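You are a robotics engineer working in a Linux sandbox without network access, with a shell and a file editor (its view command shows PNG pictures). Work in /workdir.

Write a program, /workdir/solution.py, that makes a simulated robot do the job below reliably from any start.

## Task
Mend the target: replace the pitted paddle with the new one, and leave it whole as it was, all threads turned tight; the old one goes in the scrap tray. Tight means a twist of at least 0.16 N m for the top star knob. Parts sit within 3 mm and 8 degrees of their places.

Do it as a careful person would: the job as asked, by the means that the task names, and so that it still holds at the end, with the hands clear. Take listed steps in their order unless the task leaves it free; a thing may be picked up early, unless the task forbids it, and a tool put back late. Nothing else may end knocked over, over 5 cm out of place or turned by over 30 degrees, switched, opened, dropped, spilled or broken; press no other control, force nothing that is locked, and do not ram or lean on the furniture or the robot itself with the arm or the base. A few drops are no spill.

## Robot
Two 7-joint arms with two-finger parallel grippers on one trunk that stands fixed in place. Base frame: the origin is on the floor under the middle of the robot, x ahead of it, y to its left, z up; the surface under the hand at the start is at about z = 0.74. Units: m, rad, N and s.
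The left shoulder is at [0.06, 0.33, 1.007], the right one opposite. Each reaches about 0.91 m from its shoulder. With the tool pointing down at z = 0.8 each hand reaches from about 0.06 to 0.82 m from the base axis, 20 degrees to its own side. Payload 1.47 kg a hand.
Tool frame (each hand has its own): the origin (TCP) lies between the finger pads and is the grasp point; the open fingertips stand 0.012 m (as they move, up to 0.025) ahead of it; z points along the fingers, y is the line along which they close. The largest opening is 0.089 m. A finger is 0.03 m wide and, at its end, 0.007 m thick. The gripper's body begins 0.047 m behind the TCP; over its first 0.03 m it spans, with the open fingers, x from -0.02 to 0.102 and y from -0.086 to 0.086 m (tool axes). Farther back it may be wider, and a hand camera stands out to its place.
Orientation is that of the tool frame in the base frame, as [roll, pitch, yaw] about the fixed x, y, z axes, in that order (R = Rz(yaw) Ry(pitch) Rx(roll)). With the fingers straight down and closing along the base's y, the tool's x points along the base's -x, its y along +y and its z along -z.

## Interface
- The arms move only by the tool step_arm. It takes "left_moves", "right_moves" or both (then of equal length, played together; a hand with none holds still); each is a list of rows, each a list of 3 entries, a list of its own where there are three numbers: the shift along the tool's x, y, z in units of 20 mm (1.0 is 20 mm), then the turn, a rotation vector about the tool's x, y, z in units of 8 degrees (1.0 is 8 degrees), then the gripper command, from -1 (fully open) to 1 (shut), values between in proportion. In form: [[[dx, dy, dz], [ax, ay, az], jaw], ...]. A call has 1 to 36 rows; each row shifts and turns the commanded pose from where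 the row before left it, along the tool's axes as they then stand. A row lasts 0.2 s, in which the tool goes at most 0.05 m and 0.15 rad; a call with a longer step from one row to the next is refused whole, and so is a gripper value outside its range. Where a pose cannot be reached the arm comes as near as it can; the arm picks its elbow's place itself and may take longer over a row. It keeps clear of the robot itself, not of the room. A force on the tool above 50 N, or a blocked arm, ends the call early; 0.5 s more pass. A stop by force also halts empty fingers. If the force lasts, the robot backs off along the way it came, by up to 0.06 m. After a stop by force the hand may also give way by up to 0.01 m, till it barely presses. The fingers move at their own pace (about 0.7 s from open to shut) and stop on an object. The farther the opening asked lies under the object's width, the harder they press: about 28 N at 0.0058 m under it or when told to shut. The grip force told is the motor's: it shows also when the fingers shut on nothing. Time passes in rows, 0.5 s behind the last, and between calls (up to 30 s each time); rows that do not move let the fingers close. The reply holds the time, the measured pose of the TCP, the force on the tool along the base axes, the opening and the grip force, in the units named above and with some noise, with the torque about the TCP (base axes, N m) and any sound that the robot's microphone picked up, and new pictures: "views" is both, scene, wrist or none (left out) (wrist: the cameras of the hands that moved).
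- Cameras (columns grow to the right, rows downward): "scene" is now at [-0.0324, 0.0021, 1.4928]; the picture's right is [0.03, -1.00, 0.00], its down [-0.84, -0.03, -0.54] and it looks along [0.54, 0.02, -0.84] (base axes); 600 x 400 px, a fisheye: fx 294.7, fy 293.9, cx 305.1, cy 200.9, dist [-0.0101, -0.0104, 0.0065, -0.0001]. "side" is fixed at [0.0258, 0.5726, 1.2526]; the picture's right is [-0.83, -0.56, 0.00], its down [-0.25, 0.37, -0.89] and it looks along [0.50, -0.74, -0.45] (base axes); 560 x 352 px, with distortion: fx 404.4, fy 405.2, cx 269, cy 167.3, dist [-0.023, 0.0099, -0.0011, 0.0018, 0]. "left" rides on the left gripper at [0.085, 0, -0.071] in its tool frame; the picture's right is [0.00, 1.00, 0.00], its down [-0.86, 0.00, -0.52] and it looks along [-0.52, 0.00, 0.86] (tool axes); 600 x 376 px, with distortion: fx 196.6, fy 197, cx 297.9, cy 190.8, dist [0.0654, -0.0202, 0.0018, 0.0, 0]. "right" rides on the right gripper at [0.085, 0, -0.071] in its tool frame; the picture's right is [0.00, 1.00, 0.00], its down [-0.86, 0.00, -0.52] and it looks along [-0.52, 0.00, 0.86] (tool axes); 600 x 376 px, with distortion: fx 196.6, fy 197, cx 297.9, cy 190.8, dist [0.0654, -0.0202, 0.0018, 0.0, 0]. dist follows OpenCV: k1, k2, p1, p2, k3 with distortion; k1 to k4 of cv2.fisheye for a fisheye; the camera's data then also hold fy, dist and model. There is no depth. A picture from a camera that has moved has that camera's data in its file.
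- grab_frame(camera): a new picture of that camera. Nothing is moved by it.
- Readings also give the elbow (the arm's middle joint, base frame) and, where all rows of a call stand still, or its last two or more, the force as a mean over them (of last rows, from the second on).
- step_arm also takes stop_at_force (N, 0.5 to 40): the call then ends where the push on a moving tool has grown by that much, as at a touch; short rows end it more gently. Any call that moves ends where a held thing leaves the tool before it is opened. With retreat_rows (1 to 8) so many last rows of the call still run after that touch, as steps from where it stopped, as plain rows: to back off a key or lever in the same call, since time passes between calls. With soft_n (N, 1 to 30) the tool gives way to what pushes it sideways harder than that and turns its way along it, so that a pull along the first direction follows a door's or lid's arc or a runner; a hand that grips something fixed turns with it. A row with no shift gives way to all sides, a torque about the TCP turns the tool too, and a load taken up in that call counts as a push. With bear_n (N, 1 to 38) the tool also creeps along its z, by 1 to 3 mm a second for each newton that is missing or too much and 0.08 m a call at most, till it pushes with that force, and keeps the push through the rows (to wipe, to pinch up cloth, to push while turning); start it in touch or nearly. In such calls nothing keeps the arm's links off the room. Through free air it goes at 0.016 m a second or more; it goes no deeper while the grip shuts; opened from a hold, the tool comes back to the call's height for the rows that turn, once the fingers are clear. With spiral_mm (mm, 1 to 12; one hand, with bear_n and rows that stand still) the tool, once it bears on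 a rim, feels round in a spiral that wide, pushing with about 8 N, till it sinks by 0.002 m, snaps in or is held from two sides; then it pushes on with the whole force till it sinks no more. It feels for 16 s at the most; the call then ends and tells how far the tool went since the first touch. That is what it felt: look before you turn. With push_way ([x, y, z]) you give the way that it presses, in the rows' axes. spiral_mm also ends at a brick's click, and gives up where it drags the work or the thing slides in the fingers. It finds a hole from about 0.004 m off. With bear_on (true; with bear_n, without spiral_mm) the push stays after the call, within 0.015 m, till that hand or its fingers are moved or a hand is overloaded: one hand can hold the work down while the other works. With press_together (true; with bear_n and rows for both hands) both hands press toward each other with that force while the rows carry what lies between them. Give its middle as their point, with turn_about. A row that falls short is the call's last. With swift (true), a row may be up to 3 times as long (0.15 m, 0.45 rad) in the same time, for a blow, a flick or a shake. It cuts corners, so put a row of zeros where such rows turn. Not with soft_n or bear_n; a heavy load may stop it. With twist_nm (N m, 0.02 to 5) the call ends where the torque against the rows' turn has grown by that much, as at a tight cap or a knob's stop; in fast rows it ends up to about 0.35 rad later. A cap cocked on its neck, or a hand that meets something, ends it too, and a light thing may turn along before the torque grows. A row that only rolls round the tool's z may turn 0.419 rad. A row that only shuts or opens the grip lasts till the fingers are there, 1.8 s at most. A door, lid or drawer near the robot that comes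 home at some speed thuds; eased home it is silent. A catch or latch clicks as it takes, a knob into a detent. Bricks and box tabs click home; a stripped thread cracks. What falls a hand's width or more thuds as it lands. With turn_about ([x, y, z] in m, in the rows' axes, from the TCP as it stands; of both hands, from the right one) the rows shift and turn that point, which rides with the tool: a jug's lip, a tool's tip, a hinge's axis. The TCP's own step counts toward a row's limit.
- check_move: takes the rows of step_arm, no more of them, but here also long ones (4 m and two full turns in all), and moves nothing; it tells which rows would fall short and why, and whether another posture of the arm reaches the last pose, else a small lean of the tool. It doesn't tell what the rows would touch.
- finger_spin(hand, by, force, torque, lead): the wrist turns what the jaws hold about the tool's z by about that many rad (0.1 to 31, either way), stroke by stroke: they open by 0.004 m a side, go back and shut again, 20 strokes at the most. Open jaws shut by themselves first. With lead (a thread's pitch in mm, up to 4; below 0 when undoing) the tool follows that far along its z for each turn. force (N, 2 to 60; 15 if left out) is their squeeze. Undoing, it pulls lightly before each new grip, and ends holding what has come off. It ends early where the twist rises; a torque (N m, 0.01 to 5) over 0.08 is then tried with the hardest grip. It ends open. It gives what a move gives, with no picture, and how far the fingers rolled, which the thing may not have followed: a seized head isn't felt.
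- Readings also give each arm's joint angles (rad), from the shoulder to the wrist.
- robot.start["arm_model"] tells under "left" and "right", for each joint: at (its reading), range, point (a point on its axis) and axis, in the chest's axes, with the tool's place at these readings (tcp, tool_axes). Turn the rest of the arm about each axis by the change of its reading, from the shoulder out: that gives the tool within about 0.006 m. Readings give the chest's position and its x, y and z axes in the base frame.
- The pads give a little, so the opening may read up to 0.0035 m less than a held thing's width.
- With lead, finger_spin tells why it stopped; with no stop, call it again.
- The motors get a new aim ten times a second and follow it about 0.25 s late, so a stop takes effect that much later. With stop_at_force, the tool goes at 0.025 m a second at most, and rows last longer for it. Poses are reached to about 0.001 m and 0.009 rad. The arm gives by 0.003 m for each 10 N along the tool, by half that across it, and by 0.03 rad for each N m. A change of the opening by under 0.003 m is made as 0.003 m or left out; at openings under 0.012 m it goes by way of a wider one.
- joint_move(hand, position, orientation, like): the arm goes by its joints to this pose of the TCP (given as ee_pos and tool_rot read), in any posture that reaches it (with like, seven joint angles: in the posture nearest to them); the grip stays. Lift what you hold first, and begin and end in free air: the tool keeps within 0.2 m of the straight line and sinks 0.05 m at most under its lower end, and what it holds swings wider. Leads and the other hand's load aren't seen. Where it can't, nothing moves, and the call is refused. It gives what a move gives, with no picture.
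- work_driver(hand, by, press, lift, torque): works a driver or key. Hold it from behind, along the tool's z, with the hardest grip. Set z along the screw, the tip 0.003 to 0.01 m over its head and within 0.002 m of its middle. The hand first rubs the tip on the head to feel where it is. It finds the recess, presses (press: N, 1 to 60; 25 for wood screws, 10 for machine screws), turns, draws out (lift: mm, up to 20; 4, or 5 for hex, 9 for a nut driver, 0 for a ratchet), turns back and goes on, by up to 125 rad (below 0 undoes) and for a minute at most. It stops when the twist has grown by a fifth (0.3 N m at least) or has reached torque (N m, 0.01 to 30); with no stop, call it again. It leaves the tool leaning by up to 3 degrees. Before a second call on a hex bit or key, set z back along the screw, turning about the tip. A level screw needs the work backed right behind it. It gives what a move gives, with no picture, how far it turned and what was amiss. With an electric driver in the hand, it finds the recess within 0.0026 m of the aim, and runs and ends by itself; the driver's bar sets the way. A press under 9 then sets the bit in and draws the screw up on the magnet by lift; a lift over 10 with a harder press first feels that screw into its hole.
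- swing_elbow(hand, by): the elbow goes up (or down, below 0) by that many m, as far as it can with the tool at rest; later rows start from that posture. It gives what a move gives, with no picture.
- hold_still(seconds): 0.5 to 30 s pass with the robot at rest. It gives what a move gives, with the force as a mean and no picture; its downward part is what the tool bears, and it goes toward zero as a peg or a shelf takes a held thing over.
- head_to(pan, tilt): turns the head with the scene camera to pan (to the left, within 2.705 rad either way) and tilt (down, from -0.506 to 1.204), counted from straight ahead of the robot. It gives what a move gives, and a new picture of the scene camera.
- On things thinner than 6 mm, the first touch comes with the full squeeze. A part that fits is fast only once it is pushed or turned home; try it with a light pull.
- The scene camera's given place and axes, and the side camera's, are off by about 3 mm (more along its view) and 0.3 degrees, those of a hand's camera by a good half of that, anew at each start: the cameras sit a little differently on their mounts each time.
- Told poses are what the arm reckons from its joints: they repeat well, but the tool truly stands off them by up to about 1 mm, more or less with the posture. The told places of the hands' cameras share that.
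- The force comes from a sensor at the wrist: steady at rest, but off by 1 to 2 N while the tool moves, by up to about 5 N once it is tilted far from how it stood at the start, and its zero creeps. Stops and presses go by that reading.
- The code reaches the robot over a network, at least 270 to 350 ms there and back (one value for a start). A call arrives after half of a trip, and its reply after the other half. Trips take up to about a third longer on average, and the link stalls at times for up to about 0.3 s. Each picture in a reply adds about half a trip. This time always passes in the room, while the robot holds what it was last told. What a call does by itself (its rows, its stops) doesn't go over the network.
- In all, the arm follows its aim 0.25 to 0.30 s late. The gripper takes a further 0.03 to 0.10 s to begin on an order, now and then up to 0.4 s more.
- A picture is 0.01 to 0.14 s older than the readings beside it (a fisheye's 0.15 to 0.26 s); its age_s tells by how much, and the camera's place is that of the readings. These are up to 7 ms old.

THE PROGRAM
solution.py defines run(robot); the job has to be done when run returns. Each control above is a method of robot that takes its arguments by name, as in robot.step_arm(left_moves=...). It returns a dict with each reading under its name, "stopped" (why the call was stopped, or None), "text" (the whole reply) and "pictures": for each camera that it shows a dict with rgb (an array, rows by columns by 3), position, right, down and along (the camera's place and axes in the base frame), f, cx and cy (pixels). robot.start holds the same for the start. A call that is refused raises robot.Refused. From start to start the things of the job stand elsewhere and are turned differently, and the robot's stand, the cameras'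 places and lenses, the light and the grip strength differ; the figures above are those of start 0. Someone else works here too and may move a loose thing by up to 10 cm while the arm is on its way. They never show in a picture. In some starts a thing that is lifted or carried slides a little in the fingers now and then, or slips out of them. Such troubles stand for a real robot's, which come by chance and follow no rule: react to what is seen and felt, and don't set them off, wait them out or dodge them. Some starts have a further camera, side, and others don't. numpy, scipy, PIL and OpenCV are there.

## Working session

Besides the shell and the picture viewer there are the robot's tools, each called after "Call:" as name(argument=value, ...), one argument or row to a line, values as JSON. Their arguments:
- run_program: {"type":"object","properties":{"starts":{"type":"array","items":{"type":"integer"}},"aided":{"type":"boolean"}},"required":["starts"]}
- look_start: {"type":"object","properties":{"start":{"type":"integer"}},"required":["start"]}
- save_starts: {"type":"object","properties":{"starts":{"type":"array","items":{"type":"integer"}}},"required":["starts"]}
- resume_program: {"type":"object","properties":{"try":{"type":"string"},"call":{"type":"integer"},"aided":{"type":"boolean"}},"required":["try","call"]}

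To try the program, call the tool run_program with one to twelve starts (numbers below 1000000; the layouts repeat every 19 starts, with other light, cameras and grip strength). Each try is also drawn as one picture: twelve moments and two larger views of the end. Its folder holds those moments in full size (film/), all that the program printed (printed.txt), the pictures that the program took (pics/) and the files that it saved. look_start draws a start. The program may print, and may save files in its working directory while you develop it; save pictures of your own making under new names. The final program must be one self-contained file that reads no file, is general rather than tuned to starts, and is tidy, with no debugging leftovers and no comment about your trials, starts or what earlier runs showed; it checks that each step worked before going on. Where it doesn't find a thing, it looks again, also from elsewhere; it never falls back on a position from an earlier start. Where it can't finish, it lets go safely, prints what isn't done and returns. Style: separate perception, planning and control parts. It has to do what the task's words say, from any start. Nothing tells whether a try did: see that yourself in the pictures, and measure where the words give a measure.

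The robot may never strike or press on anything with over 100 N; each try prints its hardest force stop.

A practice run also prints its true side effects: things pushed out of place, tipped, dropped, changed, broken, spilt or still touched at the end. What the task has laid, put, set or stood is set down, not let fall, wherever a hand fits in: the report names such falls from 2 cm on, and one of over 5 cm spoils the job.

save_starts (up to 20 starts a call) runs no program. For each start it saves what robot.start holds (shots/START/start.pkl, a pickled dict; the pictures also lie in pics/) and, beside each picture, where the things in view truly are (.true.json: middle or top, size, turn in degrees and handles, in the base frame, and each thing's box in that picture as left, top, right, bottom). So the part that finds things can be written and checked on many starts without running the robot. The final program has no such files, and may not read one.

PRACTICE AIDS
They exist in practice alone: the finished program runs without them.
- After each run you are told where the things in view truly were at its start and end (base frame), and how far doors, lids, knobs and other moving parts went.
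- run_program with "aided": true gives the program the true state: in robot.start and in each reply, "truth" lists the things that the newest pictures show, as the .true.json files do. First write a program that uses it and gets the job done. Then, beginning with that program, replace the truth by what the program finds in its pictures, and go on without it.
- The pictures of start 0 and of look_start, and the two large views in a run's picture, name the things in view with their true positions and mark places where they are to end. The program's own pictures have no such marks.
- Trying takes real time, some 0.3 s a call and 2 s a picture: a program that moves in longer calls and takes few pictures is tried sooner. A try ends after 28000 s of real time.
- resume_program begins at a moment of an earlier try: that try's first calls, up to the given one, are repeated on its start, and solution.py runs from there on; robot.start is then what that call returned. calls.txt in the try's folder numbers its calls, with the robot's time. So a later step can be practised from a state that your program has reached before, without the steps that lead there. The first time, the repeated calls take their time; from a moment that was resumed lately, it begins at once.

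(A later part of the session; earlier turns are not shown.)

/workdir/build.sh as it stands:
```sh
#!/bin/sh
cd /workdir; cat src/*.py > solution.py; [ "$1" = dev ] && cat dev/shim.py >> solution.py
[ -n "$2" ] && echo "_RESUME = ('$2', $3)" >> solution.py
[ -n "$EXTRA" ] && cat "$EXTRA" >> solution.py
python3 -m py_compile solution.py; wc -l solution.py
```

Call:
run_program(
  starts=[55,38,2,5,7,8,15,17,22,23,27,32],
  aided=true,
)

```text
start 55: the program ran to its end; ended at 664 s after 281 calls; force stops 0; side effects: none; picture: runs/024_start55/film.png
truly, at the start (base frame, m): target stand middle [0.47, -0.083, 0.826], turned -70.0 degrees; white paddle middle [0.484, -0.121, 0.789], turned -70.0 degrees; brass sleeve middle [0.47, -0.083, 0.813], turned -70.0 degrees; new paddle middle [0.332, -0.107, 0.759], turned 151.0 degrees; brass sleeve middle [0.47, -0.082, 0.861], turned -70.0 degrees; yellow paddle middle [0.484, -0.121, 0.884], turned -70.0 degrees; top star knob middle [0.47, -0.083, 0.914], turned -70.0 degrees; pitted paddle middle [0.457, -0.045, 0.837], turned 110.0 degrees; scrap tray top [0.385, 0.14, 0.744], turned -90.0 degrees; scrap tray middle [0.385, 0.14, 0.755], turned -90.0 degrees; wooden peg block middle [0.39, -0.27, 0.765], turned -90.0 degrees
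truly, at the end (base frame, m): target stand middle [0.47, -0.083, 0.826], turned -70.0 degrees; white paddle middle [0.484, -0.121, 0.789], turned -71.0 degrees; brass sleeve middle [0.47, -0.082, 0.813], turned -71.0 degrees; new paddle middle [0.457, -0.044, 0.836], turned 109.0 degrees; brass sleeve middle [0.471, -0.083, 0.861], turned -8.0 degrees; yellow paddle middle [0.484, -0.121, 0.884], turned -70.0 degrees; top star knob middle [0.47, -0.083, 0.914], turned -107.0 degrees; pitted paddle middle [0.385, 0.141, 0.763], turned 55.0 degrees; scrap tray top [0.385, 0.14, 0.744], turned -90.0 degrees; patch pack middle [0.295, -0.43, 0.749], turned -86.0 degrees; mop box middle [0.395, -0.43, 0.748], turned -86.0 degrees; wooden peg block middle [0.39, -0.27, 0.765], turned -90.0 degrees; mailer left inner wall middle [0.33, -0.558, 0.741], turned to 0.0 degrees (shut 90.0, open 0.0); mailer left wall top middle [0.33, -0.59, 0.741], turned to 0.0 degrees (shut 90.0, open 0.0); mailer left outer wall middle [0.33, -0.622, 0.741], turned to -0.0 degrees (shut 90.0, open 0.0)
truly, parts that move: mailer left inner wall turns from 90 (shut) to 0 (open) degrees: 0 at the start, 0 to 0 on the way, 0 at the end; mailer left wall top turns from 90 (shut) to 0 (open) degrees: 0 at the start, 0 to 0 on the way, 0 at the end; mailer left outer wall turns from 90 (shut) to 0 (open) degrees: -0 at the start, -0 to -0 on the way, -0 at the end; mailer left lid wing turns from 90 (shut) to 0 (open) degrees: 0 at the start, 0 to 0 on the way, 0 at the end; mailer left back ear turns from 90 (shut) to 0 (open) degrees: 0 at the start, 0 to 0 on the way, 0 at the end
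292 Trying to put on the new paddle: the part slipped out of the fingers

start 38: the program ran to its end; ended at 694 s after 270 calls; force stops 0; side effects: none; picture: runs/024_start38/film.png
truly, at the start (base frame, m): target stand middle [0.546, -0.087, 0.826], turned -110.0 degrees; white paddle middle [0.532, -0.125, 0.789], turned -110.0 degrees; brass sleeve middle [0.546, -0.087, 0.813], turned -110.0 degrees; new paddle middle [0.398, -0.357, 0.746], turned 167.0 degrees; brass sleeve middle [0.546, -0.087, 0.861], turned -110.0 degrees; yellow paddle middle [0.532, -0.125, 0.884], turned -110.0 degrees; top star knob middle [0.546, -0.087, 0.914], turned -110.0 degrees; pitted paddle middle [0.56, -0.049, 0.837], turned 70.0 degrees; scrap tray top [0.485, 0.14, 0.744], turned -90.0 degrees; wooden peg block middle [0.442, -0.272, 0.765], turned -97.0 degrees; scrap tray middle [0.485, 0.14, 0.755], turned -90.0 degrees
truly, at the end (base frame, m): target stand middle [0.546, -0.087, 0.826], turned -110.0 degrees; white paddle middle [0.532, -0.125, 0.789], turned -110.0 degrees; brass sleeve middle [0.546, -0.087, 0.813], turned -110.0 degrees; new paddle middle [0.56, -0.049, 0.836], turned 70.0 degrees; brass sleeve middle [0.546, -0.087, 0.861], turned 32.0 degrees; yellow paddle middle [0.532, -0.125, 0.884], turned -110.0 degrees; top star knob middle [0.546, -0.087, 0.914], turned 71.0 degrees; pitted paddle middle [0.488, 0.138, 0.763], turned 48.0 degrees; scrap tray top [0.485, 0.14, 0.744], turned -90.0 degrees; patch pack middle [0.395, -0.43, 0.749], turned -86.0 degrees; wooden peg block middle [0.442, -0.272, 0.765], turned -97.0 degrees; mop box middle [0.495, -0.43, 0.748], turned -86.0 degrees; mailer left inner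 wall middle [0.43, -0.558, 0.741], turned to 0.0 degrees (shut 90.0, open 0.0); mailer left wall top middle [0.43, -0.59, 0.741], turned to 0.0 degrees (shut 90.0, open 0.0); mailer left front ear middle [0.346, -0.63, 0.741], turned to -0.0 degrees (shut 90.0, open 0.0)
truly, parts that move: mailer left inner wall turns from 90 (shut) to 0 (open) degrees: 0 at the start, 0 to 0 on the way, 0 at the end; mailer left wall top turns from 90 (shut) to 0 (open) degrees: 0 at the start, 0 to 0 on the way, 0 at the end; mailer left back ear turns from 90 (shut) to 0 (open) degrees: 0 at the start, 0 to 0 on the way, 0 at the end; mailer left lid wing turns from 90 (shut) to 0 (open) degrees: 0 at the start, 0 to 0 on the way, 0 at the end; mailer left outer wall turns from 90 (shut) to 0 (open) degrees: -0 at the start, -0 to -0 on the way, -0 at the end; mailer left front ear turns from 90 (shut) to 0 (open) degrees: -0 at the start, -0 to -0 on the way, -0 at the end
478 Trying to screw the knob on tight: the fingers did not get hold of the knob

start 2: the program ran to its end; ended at 545 s after 228 calls; force stops 0; side effects: none; picture: runs/024_start2/film.png
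truly, at the start (base frame, m): target stand middle [0.454, -0.076, 0.826], turned -98.0 degrees; white paddle middle [0.449, -0.115, 0.789], turned -98.0 degrees; brass sleeve middle [0.454, -0.076, 0.813], turned -98.0 degrees; new paddle middle [0.278, -0.196, 0.759], turned -65.0 degrees; brass sleeve middle [0.454, -0.075, 0.861], turned -98.0 degrees; yellow paddle middle [0.449, -0.115, 0.884], turned -98.0 degrees; top star knob middle [0.454, -0.076, 0.914], turned -98.0 degrees; pitted paddle middle [0.46, -0.035, 0.837], turned 82.0 degrees; scrap tray top [0.435, 0.14, 0.744], turned -90.0 degrees; scrap tray middle [0.435, 0.14, 0.755], turned -90.0 degrees; wooden peg block middle [0.402, -0.288, 0.765], turned -80.0 degrees
truly, at the end (base frame, m): target stand middle [0.454, -0.076, 0.826], turned -98.0 degrees; white paddle middle [0.449, -0.115, 0.789], turned -98.0 degrees; brass sleeve middle [0.454, -0.075, 0.813], turned -98.0 degrees; new paddle middle [0.46, -0.036, 0.836], turned 82.0 degrees; brass sleeve middle [0.455, -0.075, 0.861], turned -28.0 degrees; yellow paddle middle [0.448, -0.115, 0.884], turned -98.0 degrees; top star knob middle [0.454, -0.076, 0.914], turned -82.0 degrees; pitted paddle middle [0.436, 0.14, 0.763], turned 51.0 degrees; scrap tray top [0.435, 0.14, 0.744], turned -90.0 degrees; patch pack middle [0.345, -0.43, 0.749], turned -86.0 degrees; wooden peg block middle [0.402, -0.288, 0.765], turned -80.0 degrees; mop box middle [0.445, -0.43, 0.748], turned -86.0 degrees; mailer left inner wall middle [0.38, -0.558, 0.741], turned to 0.0 degrees (shut 90.0, open 0.0); mailer left wall top middle [0.38, -0.59, 0.741], turned to 0.0 degrees (shut 90.0, open 0.0); mailer left outer wall middle [0.38, -0.622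, 0.741], turned to -0.0 degrees (shut 90.0, open 0.0); mailer left front ear middle [0.296, -0.63, 0.741], turned to -0.0 degrees (shut 90.0, open 0.0)
truly, parts that move: mailer left inner wall turns from 90 (shut) to 0 (open) degrees: 0 at the start, 0 to 0 on the way, 0 at the end; mailer left wall top turns from 90 (shut) to 0 (open) degrees: 0 at the start, 0 to 0 on the way, 0 at the end; mailer left outer wall turns from 90 (shut) to 0 (open) degrees: -0 at the start, -0 to -0 on the way, -0 at the end; mailer left front ear turns from 90 (shut) to 0 (open) degrees: -0 at the start, -0 to -0 on the way, -0 at the end; mailer left lid wing turns from 90 (shut) to 0 (open) degrees: 0 at the start, 0 to 0 on the way, 0 at the end; mailer left back ear turns from 90 (shut) to 0 (open) degrees: 0 at the start, 0 to 0 on the way, 0 at the end

start 5: the program ran to its end; ended at 570 s after 234 calls; force stops 0; side effects: none; picture: runs/024_start5/film.png
truly, at the start (base frame, m): target stand middle [0.621, -0.07, 0.826], turned -98.0 degrees; white paddle middle [0.615, -0.11, 0.789], turned -98.0 degrees; brass sleeve middle [0.621, -0.07, 0.813], turned -98.0 degrees; new paddle middle [0.453, -0.145, 0.759], turned 136.0 degrees; brass sleeve middle [0.621, -0.069, 0.861], turned -98.0 degrees; yellow paddle middle [0.615, -0.11, 0.884], turned -98.0 degrees; top star knob middle [0.621, -0.07, 0.914], turned -98.0 degrees; pitted paddle middle [0.626, -0.029, 0.836], turned 82.0 degrees; scrap tray top [0.485, 0.14, 0.744], turned -90.0 degrees; scrap tray middle [0.485, 0.14, 0.755], turned -90.0 degrees
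truly, at the end (base frame, m): target stand middle [0.621, -0.069, 0.826], turned -98.0 degrees; white paddle middle [0.615, -0.109, 0.789], turned -98.0 degrees; brass sleeve middle [0.621, -0.069, 0.813], turned -98.0 degrees; new paddle middle [0.627, -0.029, 0.836], turned 80.0 degrees; brass sleeve middle [0.621, -0.069, 0.861], turned 13.0 degrees; yellow paddle middle [0.616, -0.109, 0.884], turned -96.0 degrees; top star knob middle [0.621, -0.069, 0.914], turned -178.0 degrees; pitted paddle middle [0.484, 0.141, 0.763], turned 48.0 degrees; scrap tray top [0.485, 0.14, 0.744], turned -90.0 degrees; patch pack middle [0.395, -0.43, 0.749], turned -86.0 degrees; mop box middle [0.495, -0.43, 0.748], turned -86.0 degrees; wooden peg block middle [0.49, -0.27, 0.765], turned -90.0 degrees; mailer left inner wall middle [0.43, -0.558, 0.741], turned to 0.0 degrees (shut 90.0, open 0.0); mailer left wall top middle [0.43, -0.59, 0.741], turned to 0.0 degrees (shut 90.0, open 0.0); mailer left front ear middle [0.346, -0.63, 0.741], turned to -0.0 degrees (shut 90.0, open 0.0)
truly, parts that move: mailer left inner wall turns from 90 (shut) to 0 (open) degrees: 0 at the start, 0 to 0 on the way, 0 at the end; mailer left wall top turns from 90 (shut) to 0 (open) degrees: 0 at the start, 0 to 0 on the way, 0 at the end; mailer left front ear turns from 90 (shut) to 0 (open) degrees: -0 at the start, -0 to -0 on the way, -0 at the end; mailer left back ear turns from 90 (shut) to 0 (open) degrees: 0 at the start, 0 to 0 on the way, 0 at the end; mailer left lid wing turns from 90 (shut) to 0 (open) degrees: 0 at the start, 0 to 0 on the way, 0 at the end

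start 7: the program ran to its end; ended at 646 s after 274 calls; force stops 0; side effects: none; picture: runs/024_start7/film.png
truly, at the start (base frame, m): target stand middle [0.372, -0.078, 0.826], turned -105.0 degrees; white paddle middle [0.362, -0.117, 0.789], turned -105.0 degrees; brass sleeve middle [0.372, -0.078, 0.813], turned -105.0 degrees; new paddle middle [0.262, -0.24, 0.759], turned -100.0 degrees; brass sleeve middle [0.373, -0.078, 0.861], turned -105.0 degrees; yellow paddle middle [0.362, -0.117, 0.884], turned -105.0 degrees; top star knob middle [0.372, -0.078, 0.914], turned -105.0 degrees; pitted paddle middle [0.383, -0.039, 0.836], turned 75.0 degrees; scrap tray top [0.385, 0.14, 0.744], turned -90.0 degrees; wooden peg block middle [0.39, -0.27, 0.765], turned -90.0 degrees; scrap tray middle [0.385, 0.14, 0.755], turned -90.0 degrees
truly, at the end (base frame, m): target stand middle [0.372, -0.078, 0.826], turned -105.0 degrees; white paddle middle [0.362, -0.117, 0.789], turned -105.0 degrees; brass sleeve middle [0.372, -0.078, 0.813], turned -105.0 degrees; new paddle middle [0.383, -0.039, 0.836], turned 75.0 degrees; brass sleeve middle [0.372, -0.078, 0.861], turned 48.0 degrees; yellow paddle middle [0.362, -0.117, 0.884], turned -105.0 degrees; top star knob middle [0.372, -0.078, 0.914], turned 28.0 degrees; pitted paddle middle [0.386, 0.139, 0.763], turned 56.0 degrees; scrap tray top [0.385, 0.14, 0.744], turned -90.0 degrees; patch pack middle [0.295, -0.43, 0.749], turned -86.0 degrees; mop box middle [0.395, -0.43, 0.748], turned -86.0 degrees; wooden peg block middle [0.39, -0.27, 0.765], turned -90.0 degrees; mailer left inner wall middle [0.33, -0.558, 0.741], turned to 0.0 degrees (shut 90.0, open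 0.0); mailer left wall top middle [0.33, -0.59, 0.741], turned to 0.0 degrees (shut 90.0, open 0.0); mailer left outer wall middle [0.33, -0.622, 0.741], turned to -0.0 degrees (shut 90.0, open 0.0)
truly, parts that move: mailer left inner wall turns from 90 (shut) to 0 (open) degrees: 0 at the start, 0 to 0 on the way, 0 at the end; mailer left wall top turns from 90 (shut) to 0 (open) degrees: 0 at the start, 0 to 0 on the way, 0 at the end; mailer left outer wall turns from 90 (shut) to 0 (open) degrees: -0 at the start, -0 to -0 on the way, -0 at the end; mailer left lid wing turns from 90 (shut) to 0 (open) degrees: 0 at the start, 0 to 0 on the way, 0 at the end; mailer left back ear turns from 90 (shut) to 0 (open) degrees: 0 at the start, 0 to 0 on the way, 0 at the end; mailer left front ear turns from 90 (shut) to 0 (open) degrees: -0 at the start, -0 to -0 on the way, -0 at the end
290 Trying to put on the new paddle: the part slipped out of the fingers
384 Trying to put back the sleeve: the upper sleeve is not where it was

start 8: the program ran to its end; ended at 614 s after 235 calls; force stops 0; side effects: none; picture: runs/024_start8/film.png
truly, at the start (base frame, m): target stand middle [0.478, -0.116, 0.826], turned -94.0 degrees; white paddle middle [0.475, -0.157, 0.789], turned -94.0 degrees; brass sleeve middle [0.478, -0.116, 0.813], turned -94.0 degrees; new paddle middle [0.61, -0.265, 0.759], turned -34.0 degrees; brass sleeve middle [0.478, -0.116, 0.861], turned -94.0 degrees; yellow paddle middle [0.475, -0.157, 0.884], turned -94.0 degrees; top star knob middle [0.478, -0.116, 0.914], turned -94.0 degrees; pitted paddle middle [0.481, -0.076, 0.837], turned 86.0 degrees; scrap tray top [0.535, 0.09, 0.744], turned -90.0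 degrees
truly, at the end (base frame, m): target stand middle [0.478, -0.116, 0.826], turned -94.0 degrees; white paddle middle [0.475, -0.156, 0.789], turned -94.0 degrees; brass sleeve middle [0.478, -0.116, 0.813], turned -94.0 degrees; new paddle middle [0.481, -0.076, 0.836], turned 86.0 degrees; brass sleeve middle [0.478, -0.116, 0.861], turned 78.0 degrees; yellow paddle middle [0.475, -0.156, 0.884], turned -94.0 degrees; top star knob middle [0.478, -0.116, 0.914], turned 152.0 degrees; pitted paddle middle [0.536, 0.092, 0.763], turned 42.0 degrees; scrap tray top [0.535, 0.09, 0.744], turned -90.0 degrees; patch pack middle [0.445, -0.48, 0.749], turned -86.0 degrees; wooden peg block middle [0.53, -0.319, 0.765], turned -106.0 degrees; mop box middle [0.545, -0.48, 0.748], turned -86.0 degrees
truly, parts that move: mailer left inner wall turns from 90 (shut) to 0 (open) degrees: 0 at the start, 0 to 0 on the way, 0 at the end; mailer left wall top turns from 90 (shut) to 0 (open) degrees: 0 at the start, 0 to 0 on the way, 0 at the end; mailer left back ear turns from 90 (shut) to 0 (open) degrees: 0 at the start, 0 to 0 on the way, 0 at the end; mailer left outer wall turns from 90 (shut) to 0 (open) degrees: -0 at the start, -0 to -0 on the way, -0 at the end

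start 15: the program ran to its end; ended at 582 s after 233 calls; force stops 0; side effects: none; picture: runs/024_start15/film.png
truly, at the start (base frame, m): target stand middle [0.581, -0.154, 0.826], turned -96.0 degrees; white paddle middle [0.577, -0.195, 0.789], turned -96.0 degrees; brass sleeve middle [0.581, -0.154, 0.813], turned -96.0 degrees; new paddle middle [0.524, -0.026, 0.759], turned -9.0 degrees; brass sleeve middle [0.581, -0.154, 0.861], turned -96.0 degrees; yellow paddle middle [0.577, -0.194, 0.884], turned -96.0 degrees; top star knob middle [0.581, -0.154, 0.914], turned -96.0 degrees; pitted paddle middle [0.586, -0.114, 0.837], turned 84.0 degrees; scrap tray top [0.535, 0.09, 0.744], turned -90.0 degrees; scrap tray middle [0.535, 0.09, 0.755], turned -90.0 degrees
truly, at the end (base frame, m): target stand middle [0.581, -0.155, 0.826], turned -96.0 degrees; white paddle middle [0.577, -0.194, 0.789], turned -96.0 degrees; brass sleeve middle [0.581, -0.154, 0.813], turned -96.0 degrees; new paddle middle [0.585, -0.115, 0.836], turned 85.0 degrees; brass sleeve middle [0.581, -0.154, 0.861], turned 20.0 degrees; yellow paddle middle [0.577, -0.195, 0.884], turned -96.0 degrees; top star knob middle [0.581, -0.155, 0.914], turned -110.0 degrees; pitted paddle middle [0.537, 0.09, 0.763], turned 42.0 degrees; scrap tray top [0.535, 0.09, 0.744], turned -90.0 degrees; patch pack middle [0.445, -0.48, 0.749], turned -86.0 degrees; wooden peg block middle [0.54, -0.32, 0.765], turned -90.0 degrees; mop box middle [0.545, -0.48, 0.748], turned -86.0 degrees
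truly, parts that move: mailer left inner wall turns from 90 (shut) to 0 (open) degrees: 0 at the start, 0 to 0 on the way, 0 at the end; mailer left wall top turns from 90 (shut) to 0 (open) degrees: 0 at the start, 0 to 0 on the way, 0 at the end; mailer left back ear turns from 90 (shut) to 0 (open) degrees: 0 at the start, 0 to 0 on the way, 0 at the end; mailer left outer wall turns from 90 (shut) to 0 (open) degrees: -0 at the start, -0 to -0 on the way, -0 at the end

start 17: the program ran to its end; ended at 639 s after 266 calls; force stops 0; side effects: none; picture: runs/024_start17/film.png
truly, at the start (base frame, m): target stand middle [0.47, -0.083, 0.826], turned -70.0 degrees; white paddle middle [0.484, -0.121, 0.789], turned -70.0 degrees; brass sleeve middle [0.47, -0.083, 0.813], turned -70.0 degrees; new paddle middle [0.332, -0.106, 0.759], turned 151.0 degrees; brass sleeve middle [0.47, -0.082, 0.861], turned -70.0 degrees; yellow paddle middle [0.484, -0.12, 0.884], turned -70.0 degrees; top star knob middle [0.47, -0.083, 0.914], turned -70.0 degrees; pitted paddle middle [0.457, -0.044, 0.837], turned 110.0 degrees; scrap tray top [0.385, 0.14, 0.744], turned -90.0 degrees; wooden peg block middle [0.39, -0.27, 0.765], turned -90.0 degrees; scrap tray middle [0.385, 0.14, 0.755], turned -90.0 degrees; mop box middle [0.395, -0.43, 0.748], turned -86.0 degrees; patch pack middle [0.295, -0.43, 0.749], turned -86.0 degrees; target leaflet middle [0.705, -0.07, 0.873], turned -86.0 degrees
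truly, at the end (base frame, m): target stand middle [0.471, -0.083, 0.826], turned -70.0 degrees; white paddle middle [0.484, -0.12, 0.789], turned -70.0 degrees; brass sleeve middle [0.47, -0.082, 0.813], turned -70.0 degrees; new paddle middle [0.457, -0.044, 0.836], turned 110.0 degrees; brass sleeve middle [0.471, -0.082, 0.861], turned -18.0 degrees; yellow paddle middle [0.484, -0.12, 0.884], turned -70.0 degrees; top star knob middle [0.471, -0.083, 0.914], turned -100.0 degrees; pitted paddle middle [0.386, 0.142, 0.763], turned 55.0 degrees; scrap tray top [0.385, 0.14, 0.744], turned -90.0 degrees; patch pack middle [0.295, -0.43, 0.749], turned -86.0 degrees; mop box middle [0.395, -0.43, 0.748], turned -86.0 degrees; wooden peg block middle [0.39, -0.27, 0.765], turned -90.0 degrees; mailer left inner wall middle [0.33, -0.558, 0.741], turned to 0.0 degrees (shut 90.0, open 0.0); mailer left wall top middle [0.33, -0.59, 0.741], turned to 0.0 degrees (shut 90.0, open 0.0); mailer left outer wall middle [0.33, -0.622, 0.741], turned to -0.0 degrees (shut 90.0, open 0.0)
truly, parts that move: mailer left inner wall turns from 90 (shut) to 0 (open) degrees: 0 at the start, 0 to 0 on the way, 0 at the end; mailer left wall top turns from 90 (shut) to 0 (open) degrees: 0 at the start, 0 to 0 on the way, 0 at the end; mailer left outer wall turns from 90 (shut) to 0 (open) degrees: -0 at the start, -0 to -0 on the way, -0 at the end; mailer left lid wing turns from 90 (shut) to 0 (open) degrees: 0 at the start, 0 to 0 on the way, 0 at the end; mailer left back ear turns from 90 (shut) to 0 (open) degrees: 0 at the start, 0 to 0 on the way, 0 at the end
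320 Trying to put back the sleeve: the upper sleeve is not where it was
353 Trying to put back the sleeve: the fingers did not get hold of the upper sleeve

start 22: the program ran to its end; ended at 580 s after 236 calls; force stops 0; side effects: none; picture: runs/024_start22/film.png
truly, at the start (base frame, m): target stand middle [0.478, -0.062, 0.826], turned -51.0 degrees; white paddle middle [0.503, -0.094, 0.789], turned -51.0 degrees; brass sleeve middle [0.478, -0.062, 0.813], turned -51.0 degrees; new paddle middle [0.257, -0.282, 0.773], turned -141.0 degrees; brass sleeve middle [0.478, -0.062, 0.861], turned -51.0 degrees; yellow paddle middle [0.503, -0.094, 0.884], turned -51.0 degrees; top star knob middle [0.478, -0.062, 0.914], turned -51.0 degrees; pitted paddle middle [0.453, -0.03, 0.836], turned 129.0 degrees; scrap tray top [0.385, 0.14, 0.744], turned -90.0 degrees; scrap tray middle [0.385, 0.14, 0.755], turned -90.0 degrees; wooden peg block middle [0.34, -0.273, 0.765], turned -101.0 degrees
truly, at the end (base frame, m): target stand middle [0.478, -0.062, 0.826], turned -51.0 degrees; white paddle middle [0.503, -0.093, 0.789], turned -52.0 degrees; brass sleeve middle [0.478, -0.062, 0.813], turned -52.0 degrees; new paddle middle [0.453, -0.03, 0.836], turned 129.0 degrees; brass sleeve middle [0.478, -0.062, 0.861], turned 40.0 degrees; yellow paddle middle [0.503, -0.093, 0.884], turned -50.0 degrees; top star knob middle [0.478, -0.062, 0.914], turned -80.0 degrees; pitted paddle middle [0.386, 0.141, 0.763], turned 55.0 degrees; scrap tray top [0.385, 0.14, 0.744], turned -90.0 degrees; patch pack middle [0.295, -0.43, 0.749], turned -86.0 degrees; wooden peg block middle [0.34, -0.273, 0.765], turned -101.0 degrees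; mop box middle [0.395, -0.43, 0.748], turned -86.0 degrees; mailer left inner wall middle [0.33, -0.558, 0.741], turned to 0.0 degrees (shut 90.0, open 0.0); mailer left wall top middle [0.33, -0.59, 0.741], turned to 0.0 degrees (shut 90.0, open 0.0); mailer left outer wall middle [0.33, -0.622, 0.741], turned to -0.0 degrees (shut 90.0, open 0.0)
truly, parts that move: mailer left inner wall turns from 90 (shut) to 0 (open) degrees: 0 at the start, 0 to 0 on the way, 0 at the end; mailer left wall top turns from 90 (shut) to 0 (open) degrees: 0 at the start, 0 to 0 on the way, 0 at the end; mailer left outer wall turns from 90 (shut) to 0 (open) degrees: -0 at the start, -0 to -0 on the way, -0 at the end; mailer left lid wing turns from 90 (shut) to 0 (open) degrees: 0 at the start, 0 to 0 on the way, 0 at the end; mailer left back ear turns from 90 (shut) to 0 (open) degrees: 0 at the start, 0 to 0 on the way, 0 at the end; mailer left front ear turns from 90 (shut) to 0 (open) degrees: -0 at the start, -0 to -0 on the way, -0 at the end

start 23: the program ran to its end; ended at 632 s after 253 calls; force stops 0; side effects: none; picture: runs/024_start23/film.png
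truly, at the start (base frame, m): target stand middle [0.395, -0.177, 0.826], turned -94.0 degrees; white paddle middle [0.392, -0.217, 0.789], turned -94.0 degrees; brass sleeve middle [0.395, -0.177, 0.813], turned -94.0 degrees; new paddle middle [0.576, -0.223, 0.759], turned -43.0 degrees; brass sleeve middle [0.395, -0.176, 0.861], turned -94.0 degrees; yellow paddle middle [0.392, -0.217, 0.884], turned -94.0 degrees; top star knob middle [0.395, -0.177, 0.914], turned -94.0 degrees; pitted paddle middle [0.398, -0.136, 0.837], turned 86.0 degrees; scrap tray top [0.435, 0.04, 0.744], turned -90.0 degrees; wooden peg block middle [0.44, -0.37, 0.765], turned -90.0 degrees; scrap tray middle [0.435, 0.04, 0.755], turned -90.0 degrees; patch pack middle [0.345, -0.53, 0.749], turned -86.0 degrees; mop box middle [0.445, -0.53, 0.748], turned -86.0 degrees
truly, at the end (base frame, m): target stand middle [0.395, -0.177, 0.826], turned -94.0 degrees; white paddle middle [0.391, -0.217, 0.789], turned -94.0 degrees; brass sleeve middle [0.395, -0.176, 0.813], turned -94.0 degrees; new paddle middle [0.398, -0.136, 0.836], turned 86.0 degrees; brass sleeve middle [0.395, -0.176, 0.861], turned -95.0 degrees; yellow paddle middle [0.392, -0.217, 0.884], turned -94.0 degrees; top star knob middle [0.395, -0.177, 0.914], turned -88.0 degrees; pitted paddle middle [0.433, 0.039, 0.763], turned 44.0 degrees; scrap tray top [0.435, 0.04, 0.744], turned -90.0 degrees; wooden peg block middle [0.44, -0.37, 0.765], turned -90.0 degrees; patch pack middle [0.345, -0.53, 0.749], turned -86.0 degrees; mop box middle [0.445, -0.53, 0.748], turned -86.0 degrees
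truly, parts that move: mailer left inner wall turns from 90 (shut) to 0 (open) degrees: 0 at the start, 0 to 0 on the way, 0 at the end
297 Trying to put the pitted paddle in the scrap tray: the pitted paddle did not come down on a clear surface

start 27: the program ran to its end; ended at 662 s after 250 calls; force stops 0; side effects: none; picture: runs/024_start27/film.png
truly, at the start (base frame, m): target stand middle [0.478, -0.116, 0.826], turned -94.0 degrees; white paddle middle [0.475, -0.157, 0.789], turned -94.0 degrees; brass sleeve middle [0.478, -0.116, 0.813], turned -94.0 degrees; new paddle middle [0.61, -0.265, 0.759], turned -34.0 degrees; brass sleeve middle [0.478, -0.116, 0.861], turned -94.0 degrees; yellow paddle middle [0.475, -0.157, 0.884], turned -94.0 degrees; top star knob middle [0.478, -0.116, 0.914], turned -94.0 degrees; pitted paddle middle [0.481, -0.076, 0.837], turned 86.0 degrees; scrap tray top [0.535, 0.09, 0.744], turned -90.0 degrees; scrap tray middle [0.535, 0.09, 0.755], turned -90.0 degrees; wooden peg block middle [0.53, -0.319, 0.765], turned -106.0 degrees
truly, at the end (base frame, m): target stand middle [0.478, -0.116, 0.826], turned -94.0 degrees; white paddle middle [0.475, -0.156, 0.789], turned -94.0 degrees; brass sleeve middle [0.478, -0.116, 0.813], turned -94.0 degrees; new paddle middle [0.482, -0.076, 0.836], turned 84.0 degrees; brass sleeve middle [0.478, -0.116, 0.861], turned 81.0 degrees; yellow paddle middle [0.474, -0.156, 0.884], turned -96.0 degrees; top star knob middle [0.478, -0.116, 0.914], turned 154.0 degrees; pitted paddle middle [0.536, 0.092, 0.763], turned 41.0 degrees; scrap tray top [0.535, 0.09, 0.744], turned -90.0 degrees; patch pack middle [0.445, -0.48, 0.749],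 turned -86.0 degrees; wooden peg block middle [0.53, -0.319, 0.765], turned -106.0 degrees; mop box middle [0.545, -0.48, 0.748], turned -86.0 degrees
truly, parts that move: mailer left inner wall turns from 90 (shut) to 0 (open) degrees: 0 at the start, 0 to 0 on the way, 0 at the end; mailer left wall top turns from 90 (shut) to 0 (open) degrees: 0 at the start, 0 to 0 on the way, 0 at the end; mailer left back ear turns from 90 (shut) to 0 (open) degrees: 0 at the start, 0 to 0 on the way, 0 at the end; mailer left outer wall turns from 90 (shut) to 0 (open) degrees: -0 at the start, -0 to -0 on the way, -0 at the end

start 32: the program ran to its end; ended at 622 s after 242 calls; force stops 0; side effects: none; picture: runs/024_start32/film.png
truly, at the start (base frame, m): target stand middle [0.467, -0.065, 0.826], turned -131.0 degrees; white paddle middle [0.441, -0.095, 0.789], turned -131.0 degrees; brass sleeve middle [0.467, -0.065, 0.813], turned -131.0 degrees; new paddle middle [0.656, -0.154, 0.759], turned -52.0 degrees; brass sleeve middle [0.468, -0.064, 0.861], turned -131.0 degrees; yellow paddle middle [0.441, -0.095, 0.884], turned -131.0 degrees; top star knob middle [0.467, -0.065, 0.914], turned -131.0 degrees; pitted paddle middle [0.494, -0.034, 0.836], turned 49.0 degrees; scrap tray top [0.535, 0.14, 0.744], turned -90.0 degrees; wooden peg block middle [0.583, -0.256, 0.765], turned -80.0 degrees; patch pack middle [0.445, -0.43, 0.749], turned -86.0 degrees; mop box middle [0.545, -0.43, 0.748], turned -86.0 degrees
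truly, at the end (base frame, m): target stand middle [0.467, -0.065, 0.826], turned -131.0 degrees; white paddle middle [0.441, -0.095, 0.789], turned -131.0 degrees; brass sleeve middle [0.468, -0.064, 0.813], turned -131.0 degrees; new paddle middle [0.494, -0.034, 0.836], turned 49.0 degrees; brass sleeve middle [0.468, -0.064, 0.861], turned -96.0 degrees; yellow paddle middle [0.441, -0.095, 0.884], turned -131.0 degrees; top star knob middle [0.467, -0.065, 0.914], turned 146.0 degrees; pitted paddle middle [0.535, 0.143, 0.763], turned 45.0 degrees; scrap tray top [0.535, 0.14, 0.744], turned -90.0 degrees; patch pack middle [0.445, -0.43, 0.749], turned -86.0 degrees; mop box middle [0.545, -0.43, 0.748], turned -86.0 degrees; mailer left inner wall middle [0.48, -0.558, 0.741], turned to 0.0 degrees (shut 90.0, open 0.0)
truly, parts that move: mailer left inner wall turns from 90 (shut) to 0 (open) degrees: 0 at the start, 0 to 0 on the way, 0 at the end; mailer left wall top turns from 90 (shut) to 0 (open) degrees: 0 at the start, 0 to 0 on the way, 0 at the end; mailer left back ear turns from 90 (shut) to 0 (open) degrees: 0 at the start, 0 to 0 on the way, 0 at the end; mailer left outer wall turns from 90 (shut) to 0 (open) degrees: -0 at the start, -0 to -0 on the way, -0 at the end; mailer left front ear turns from 90 (shut) to 0 (open) degrees: -0 at the start, -0 to -0 on the way, -0 at the end
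331 Trying to put back the sleeve: the upper sleeve is not where it was
```

```bash
cd /workdir && python3 dev/sum.py 024; ./build.sh
```

```text
2 (L2) ok t 544.8 cpu 26 seek 0 Tz ['0.3'] 8 side 4.1 heard []  
     299.9 grip_on new paddle change [ -0.3 0.2 0.6 -0.4 -12.4 1.6] share 0.96 at [ 0.453 -0.075 0.958] err [-0.8 0.8 0.4] yaw 79.5/79 tilt 12.7/14
5 (L5) ok t 569.7 cpu 24 seek 4 Tz ['0.27'] 6 side 6.2 heard []  
     293.8 grip_on new paddle change [ 0.1 0.4 -0.6 -0.4 0.9 1.3] share 0.97 at [ 0.619 -0.069 0.963] err [-0.6 0.6 3.1] yaw 81.1/81 tilt 1.3/2
     433.5 grip_on knob change [ 3.6 0.6 -0.5 0. 1.9 0.1] share 0.80 at [ 0.616 -0.07 0.964] err [-1.7 0.1 0.6] yaw 114.6/175 tilt 2.3/1
7 (L7) ok t 645.4 cpu 33 seek 2 Tz ['0.27'] 6 side 3.7 heard []  
     290.4  put on the new paddle: the part slipped out of the fingers
     383.7  put back the sleeve: the upper sleeve is not where it was
8 (L8) ok t 613.3 cpu 24 seek 4 Tz ['0.28'] 8 side 3.6 heard []  
     304.2 grip_on new paddle change [-1.3 0.2 -0.9 0. -0.8 0.2] share 0.94 at [ 0.479 -0.117 0.959] err [0.6 0.8 3. ] yaw 85.5/86 tilt 1.0/5
15 (L15) ok t 582.2 cpu 30 seek 2 Tz ['0.27'] 7 side 4.4 heard []  
     304.4 grip_on new paddle change [-1.3 -0.7 -0. 0. 4. -0.6] share 0.97 at [ 0.582 -0.157 0.958] err [ 1.3 -0.4 2.3] yaw 84.3/85 tilt 3.9/0
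17 (L17) ok t 638.7 cpu 31 seek 4 Tz ['0.27'] 7 side 3.7 heard []  
     320.0  put back the sleeve: the upper sleeve is not where it was
     352.6  put back the sleeve: the fingers did not get hold of the upper sleeve
22 (L3) ok t 579.8 cpu 26 seek 1 Tz ['0.27'] 6 side 3.6 heard []  
23 (L4) ok t 631.7 cpu 27 seek 3 Tz ['0.4'] 11 side 3.4 heard []  
     296.6  put the pitted paddle in the scrap tray: the pitted paddle did not come down on a clear surface
     305.9 grip_on pitted paddle change [-1.3 0.1 0.4 1. -4.9 -1.9] share 0.86 at [0.402 0.011 0.954] err [-1.1 0.2 0.4] yaw 46.9/46 tilt 2.3/1
27 (L8) ok t 662.2 cpu 28 seek 5 Tz ['0.28'] 6 side 3.7 heard []  
     453.1 grip_on yellow paddle change [ 0.9 0.9 -0.9 0.2 3. 1.4] share 0.95 at [ 0.478 -0.116 0.963] err [-0.5 1.5 2.8] yaw -95.6/-95 tilt 2.9/2
32 (L13) ok t 622.3 cpu 26 seek 4 Tz ['0.28'] 6 side 4.1 heard []  
     331.1  put back the sleeve: the upper sleeve is not where it was
38 (L0) ok t 693.8 cpu 43 seek 4 Tz ['0.28'] 10 side 6.1 heard []  
     200.9 grip_on yellow paddle change [-1. -1.3 -0.1 0.3 -4.7 0.4] share 0.93 at [ 0.385 -0.085 0.963] err [-0.6 -1.6 -1.7] yaw -120.2/-120 tilt 2.5/5
     264.9 grip_on pitted paddle change [ 0.7 -1.3 1.9 0.1 0.5 0.4] share 0.93 at [0.458 0.107 0.953] err [-1.4 -2.8 -0.6] yaw 47.3/47 tilt 7.3/5
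     330.6 grip_on new paddle change [-1. -1.2 0.7 -0.3 3.8 0.3] share 0.97 at [ 0.544 -0.091 0.963] err [-0.9 -1.3 2.4] yaw 69.8/70 tilt 3.8/1
     478.0  screw the knob on tight: the fingers did not get hold of the knob
55 (L17) ok t 663.5 cpu 29 seek 4 Tz ['0.28'] 7 side 5.0 heard []  
     291.9  put on the new paddle: the part slipped out of the fingers
     430.3 grip_on upper sleeve change [-3.2 0.7 -0.2 0. 7.2 -0.1] share 0.83 at [ 0.474 -0.081 0.962] err [ 3.3 1.1 -3.9] yaw -15.1/-7 tilt 7.4/0
1817 solution.py
```

Call:
run_program(
  starts=[101],
)

```text
start 101: the program ran to its end; ended at 638 s after 268 calls; force stops 0; side effects: none; picture: runs/025_start101/film.png
truly, at the start (base frame, m): target stand middle [0.474, -0.197, 0.826], turned -100.0 degrees; white paddle middle [0.467, -0.237, 0.789], turned -100.0 degrees; brass sleeve middle [0.474, -0.197, 0.813], turned -100.0 degrees; new paddle middle [0.437, -0.456, 0.746], turned -12.0 degrees; brass sleeve middle [0.474, -0.197, 0.861], turned -100.0 degrees; yellow paddle middle [0.467, -0.237, 0.884], turned -100.0 degrees; top star knob middle [0.474, -0.197, 0.914], turned -100.0 degrees; pitted paddle middle [0.482, -0.157, 0.837], turned 80.0 degrees; scrap tray top [0.435, 0.04, 0.744], turned -90.0 degrees; wooden peg block middle [0.504, -0.391, 0.765], turned -101.0 degrees; scrap tray middle [0.435, 0.04, 0.755], turned -90.0 degrees; patch pack middle [0.345, -0.53, 0.749], turned -86.0 degrees; mop box middle [0.445, -0.531, 0.748], turned -86.0 degrees
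truly, at the end (base frame, m): target stand middle [0.474, -0.197, 0.826], turned -100.0 degrees; white paddle middle [0.467, -0.236, 0.789], turned -100.0 degrees; brass sleeve middle [0.475, -0.197, 0.813], turned -100.0 degrees; new paddle middle [0.482, -0.157, 0.836], turned 79.0 degrees; brass sleeve middle [0.474, -0.197, 0.861], turned 24.0 degrees; yellow paddle middle [0.468, -0.237, 0.884], turned -100.0 degrees; top star knob middle [0.474, -0.197, 0.914], turned -121.0 degrees; pitted paddle middle [0.437, 0.04, 0.763], turned 45.0 degrees; scrap tray top [0.435, 0.04, 0.744], turned -90.0 degrees; patch pack middle [0.345, -0.53, 0.749], turned -86.0 degrees; wooden peg block middle [0.504, -0.391, 0.765], turned -101.0 degrees; mop box middle [0.445, -0.532, 0.748], turned -87.0 degrees
truly, parts that move: mailer left inner wall turns from 90 (shut) to 0 (open) degrees: 0 at the start, 0 to 0 on the way, 0 at the end; mailer left wall top turns from 90 (shut) to 0 (open) degrees: 0 at the start, 0 to 0 on the way, 0 at the end; mailer left outer wall turns from 90 (shut) to 0 (open) degrees: -0 at the start, -0 to -0 on the way, -0 at the end; mailer left back ear turns from 90 (shut) to 0 (open) degrees: 0 at the start, 0 to 0 on the way, 0 at the end; mailer left lid wing turns from 90 (shut) to 0 (open) degrees: 0 at the start, 0 to 0 on the way, 0 at the end
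```

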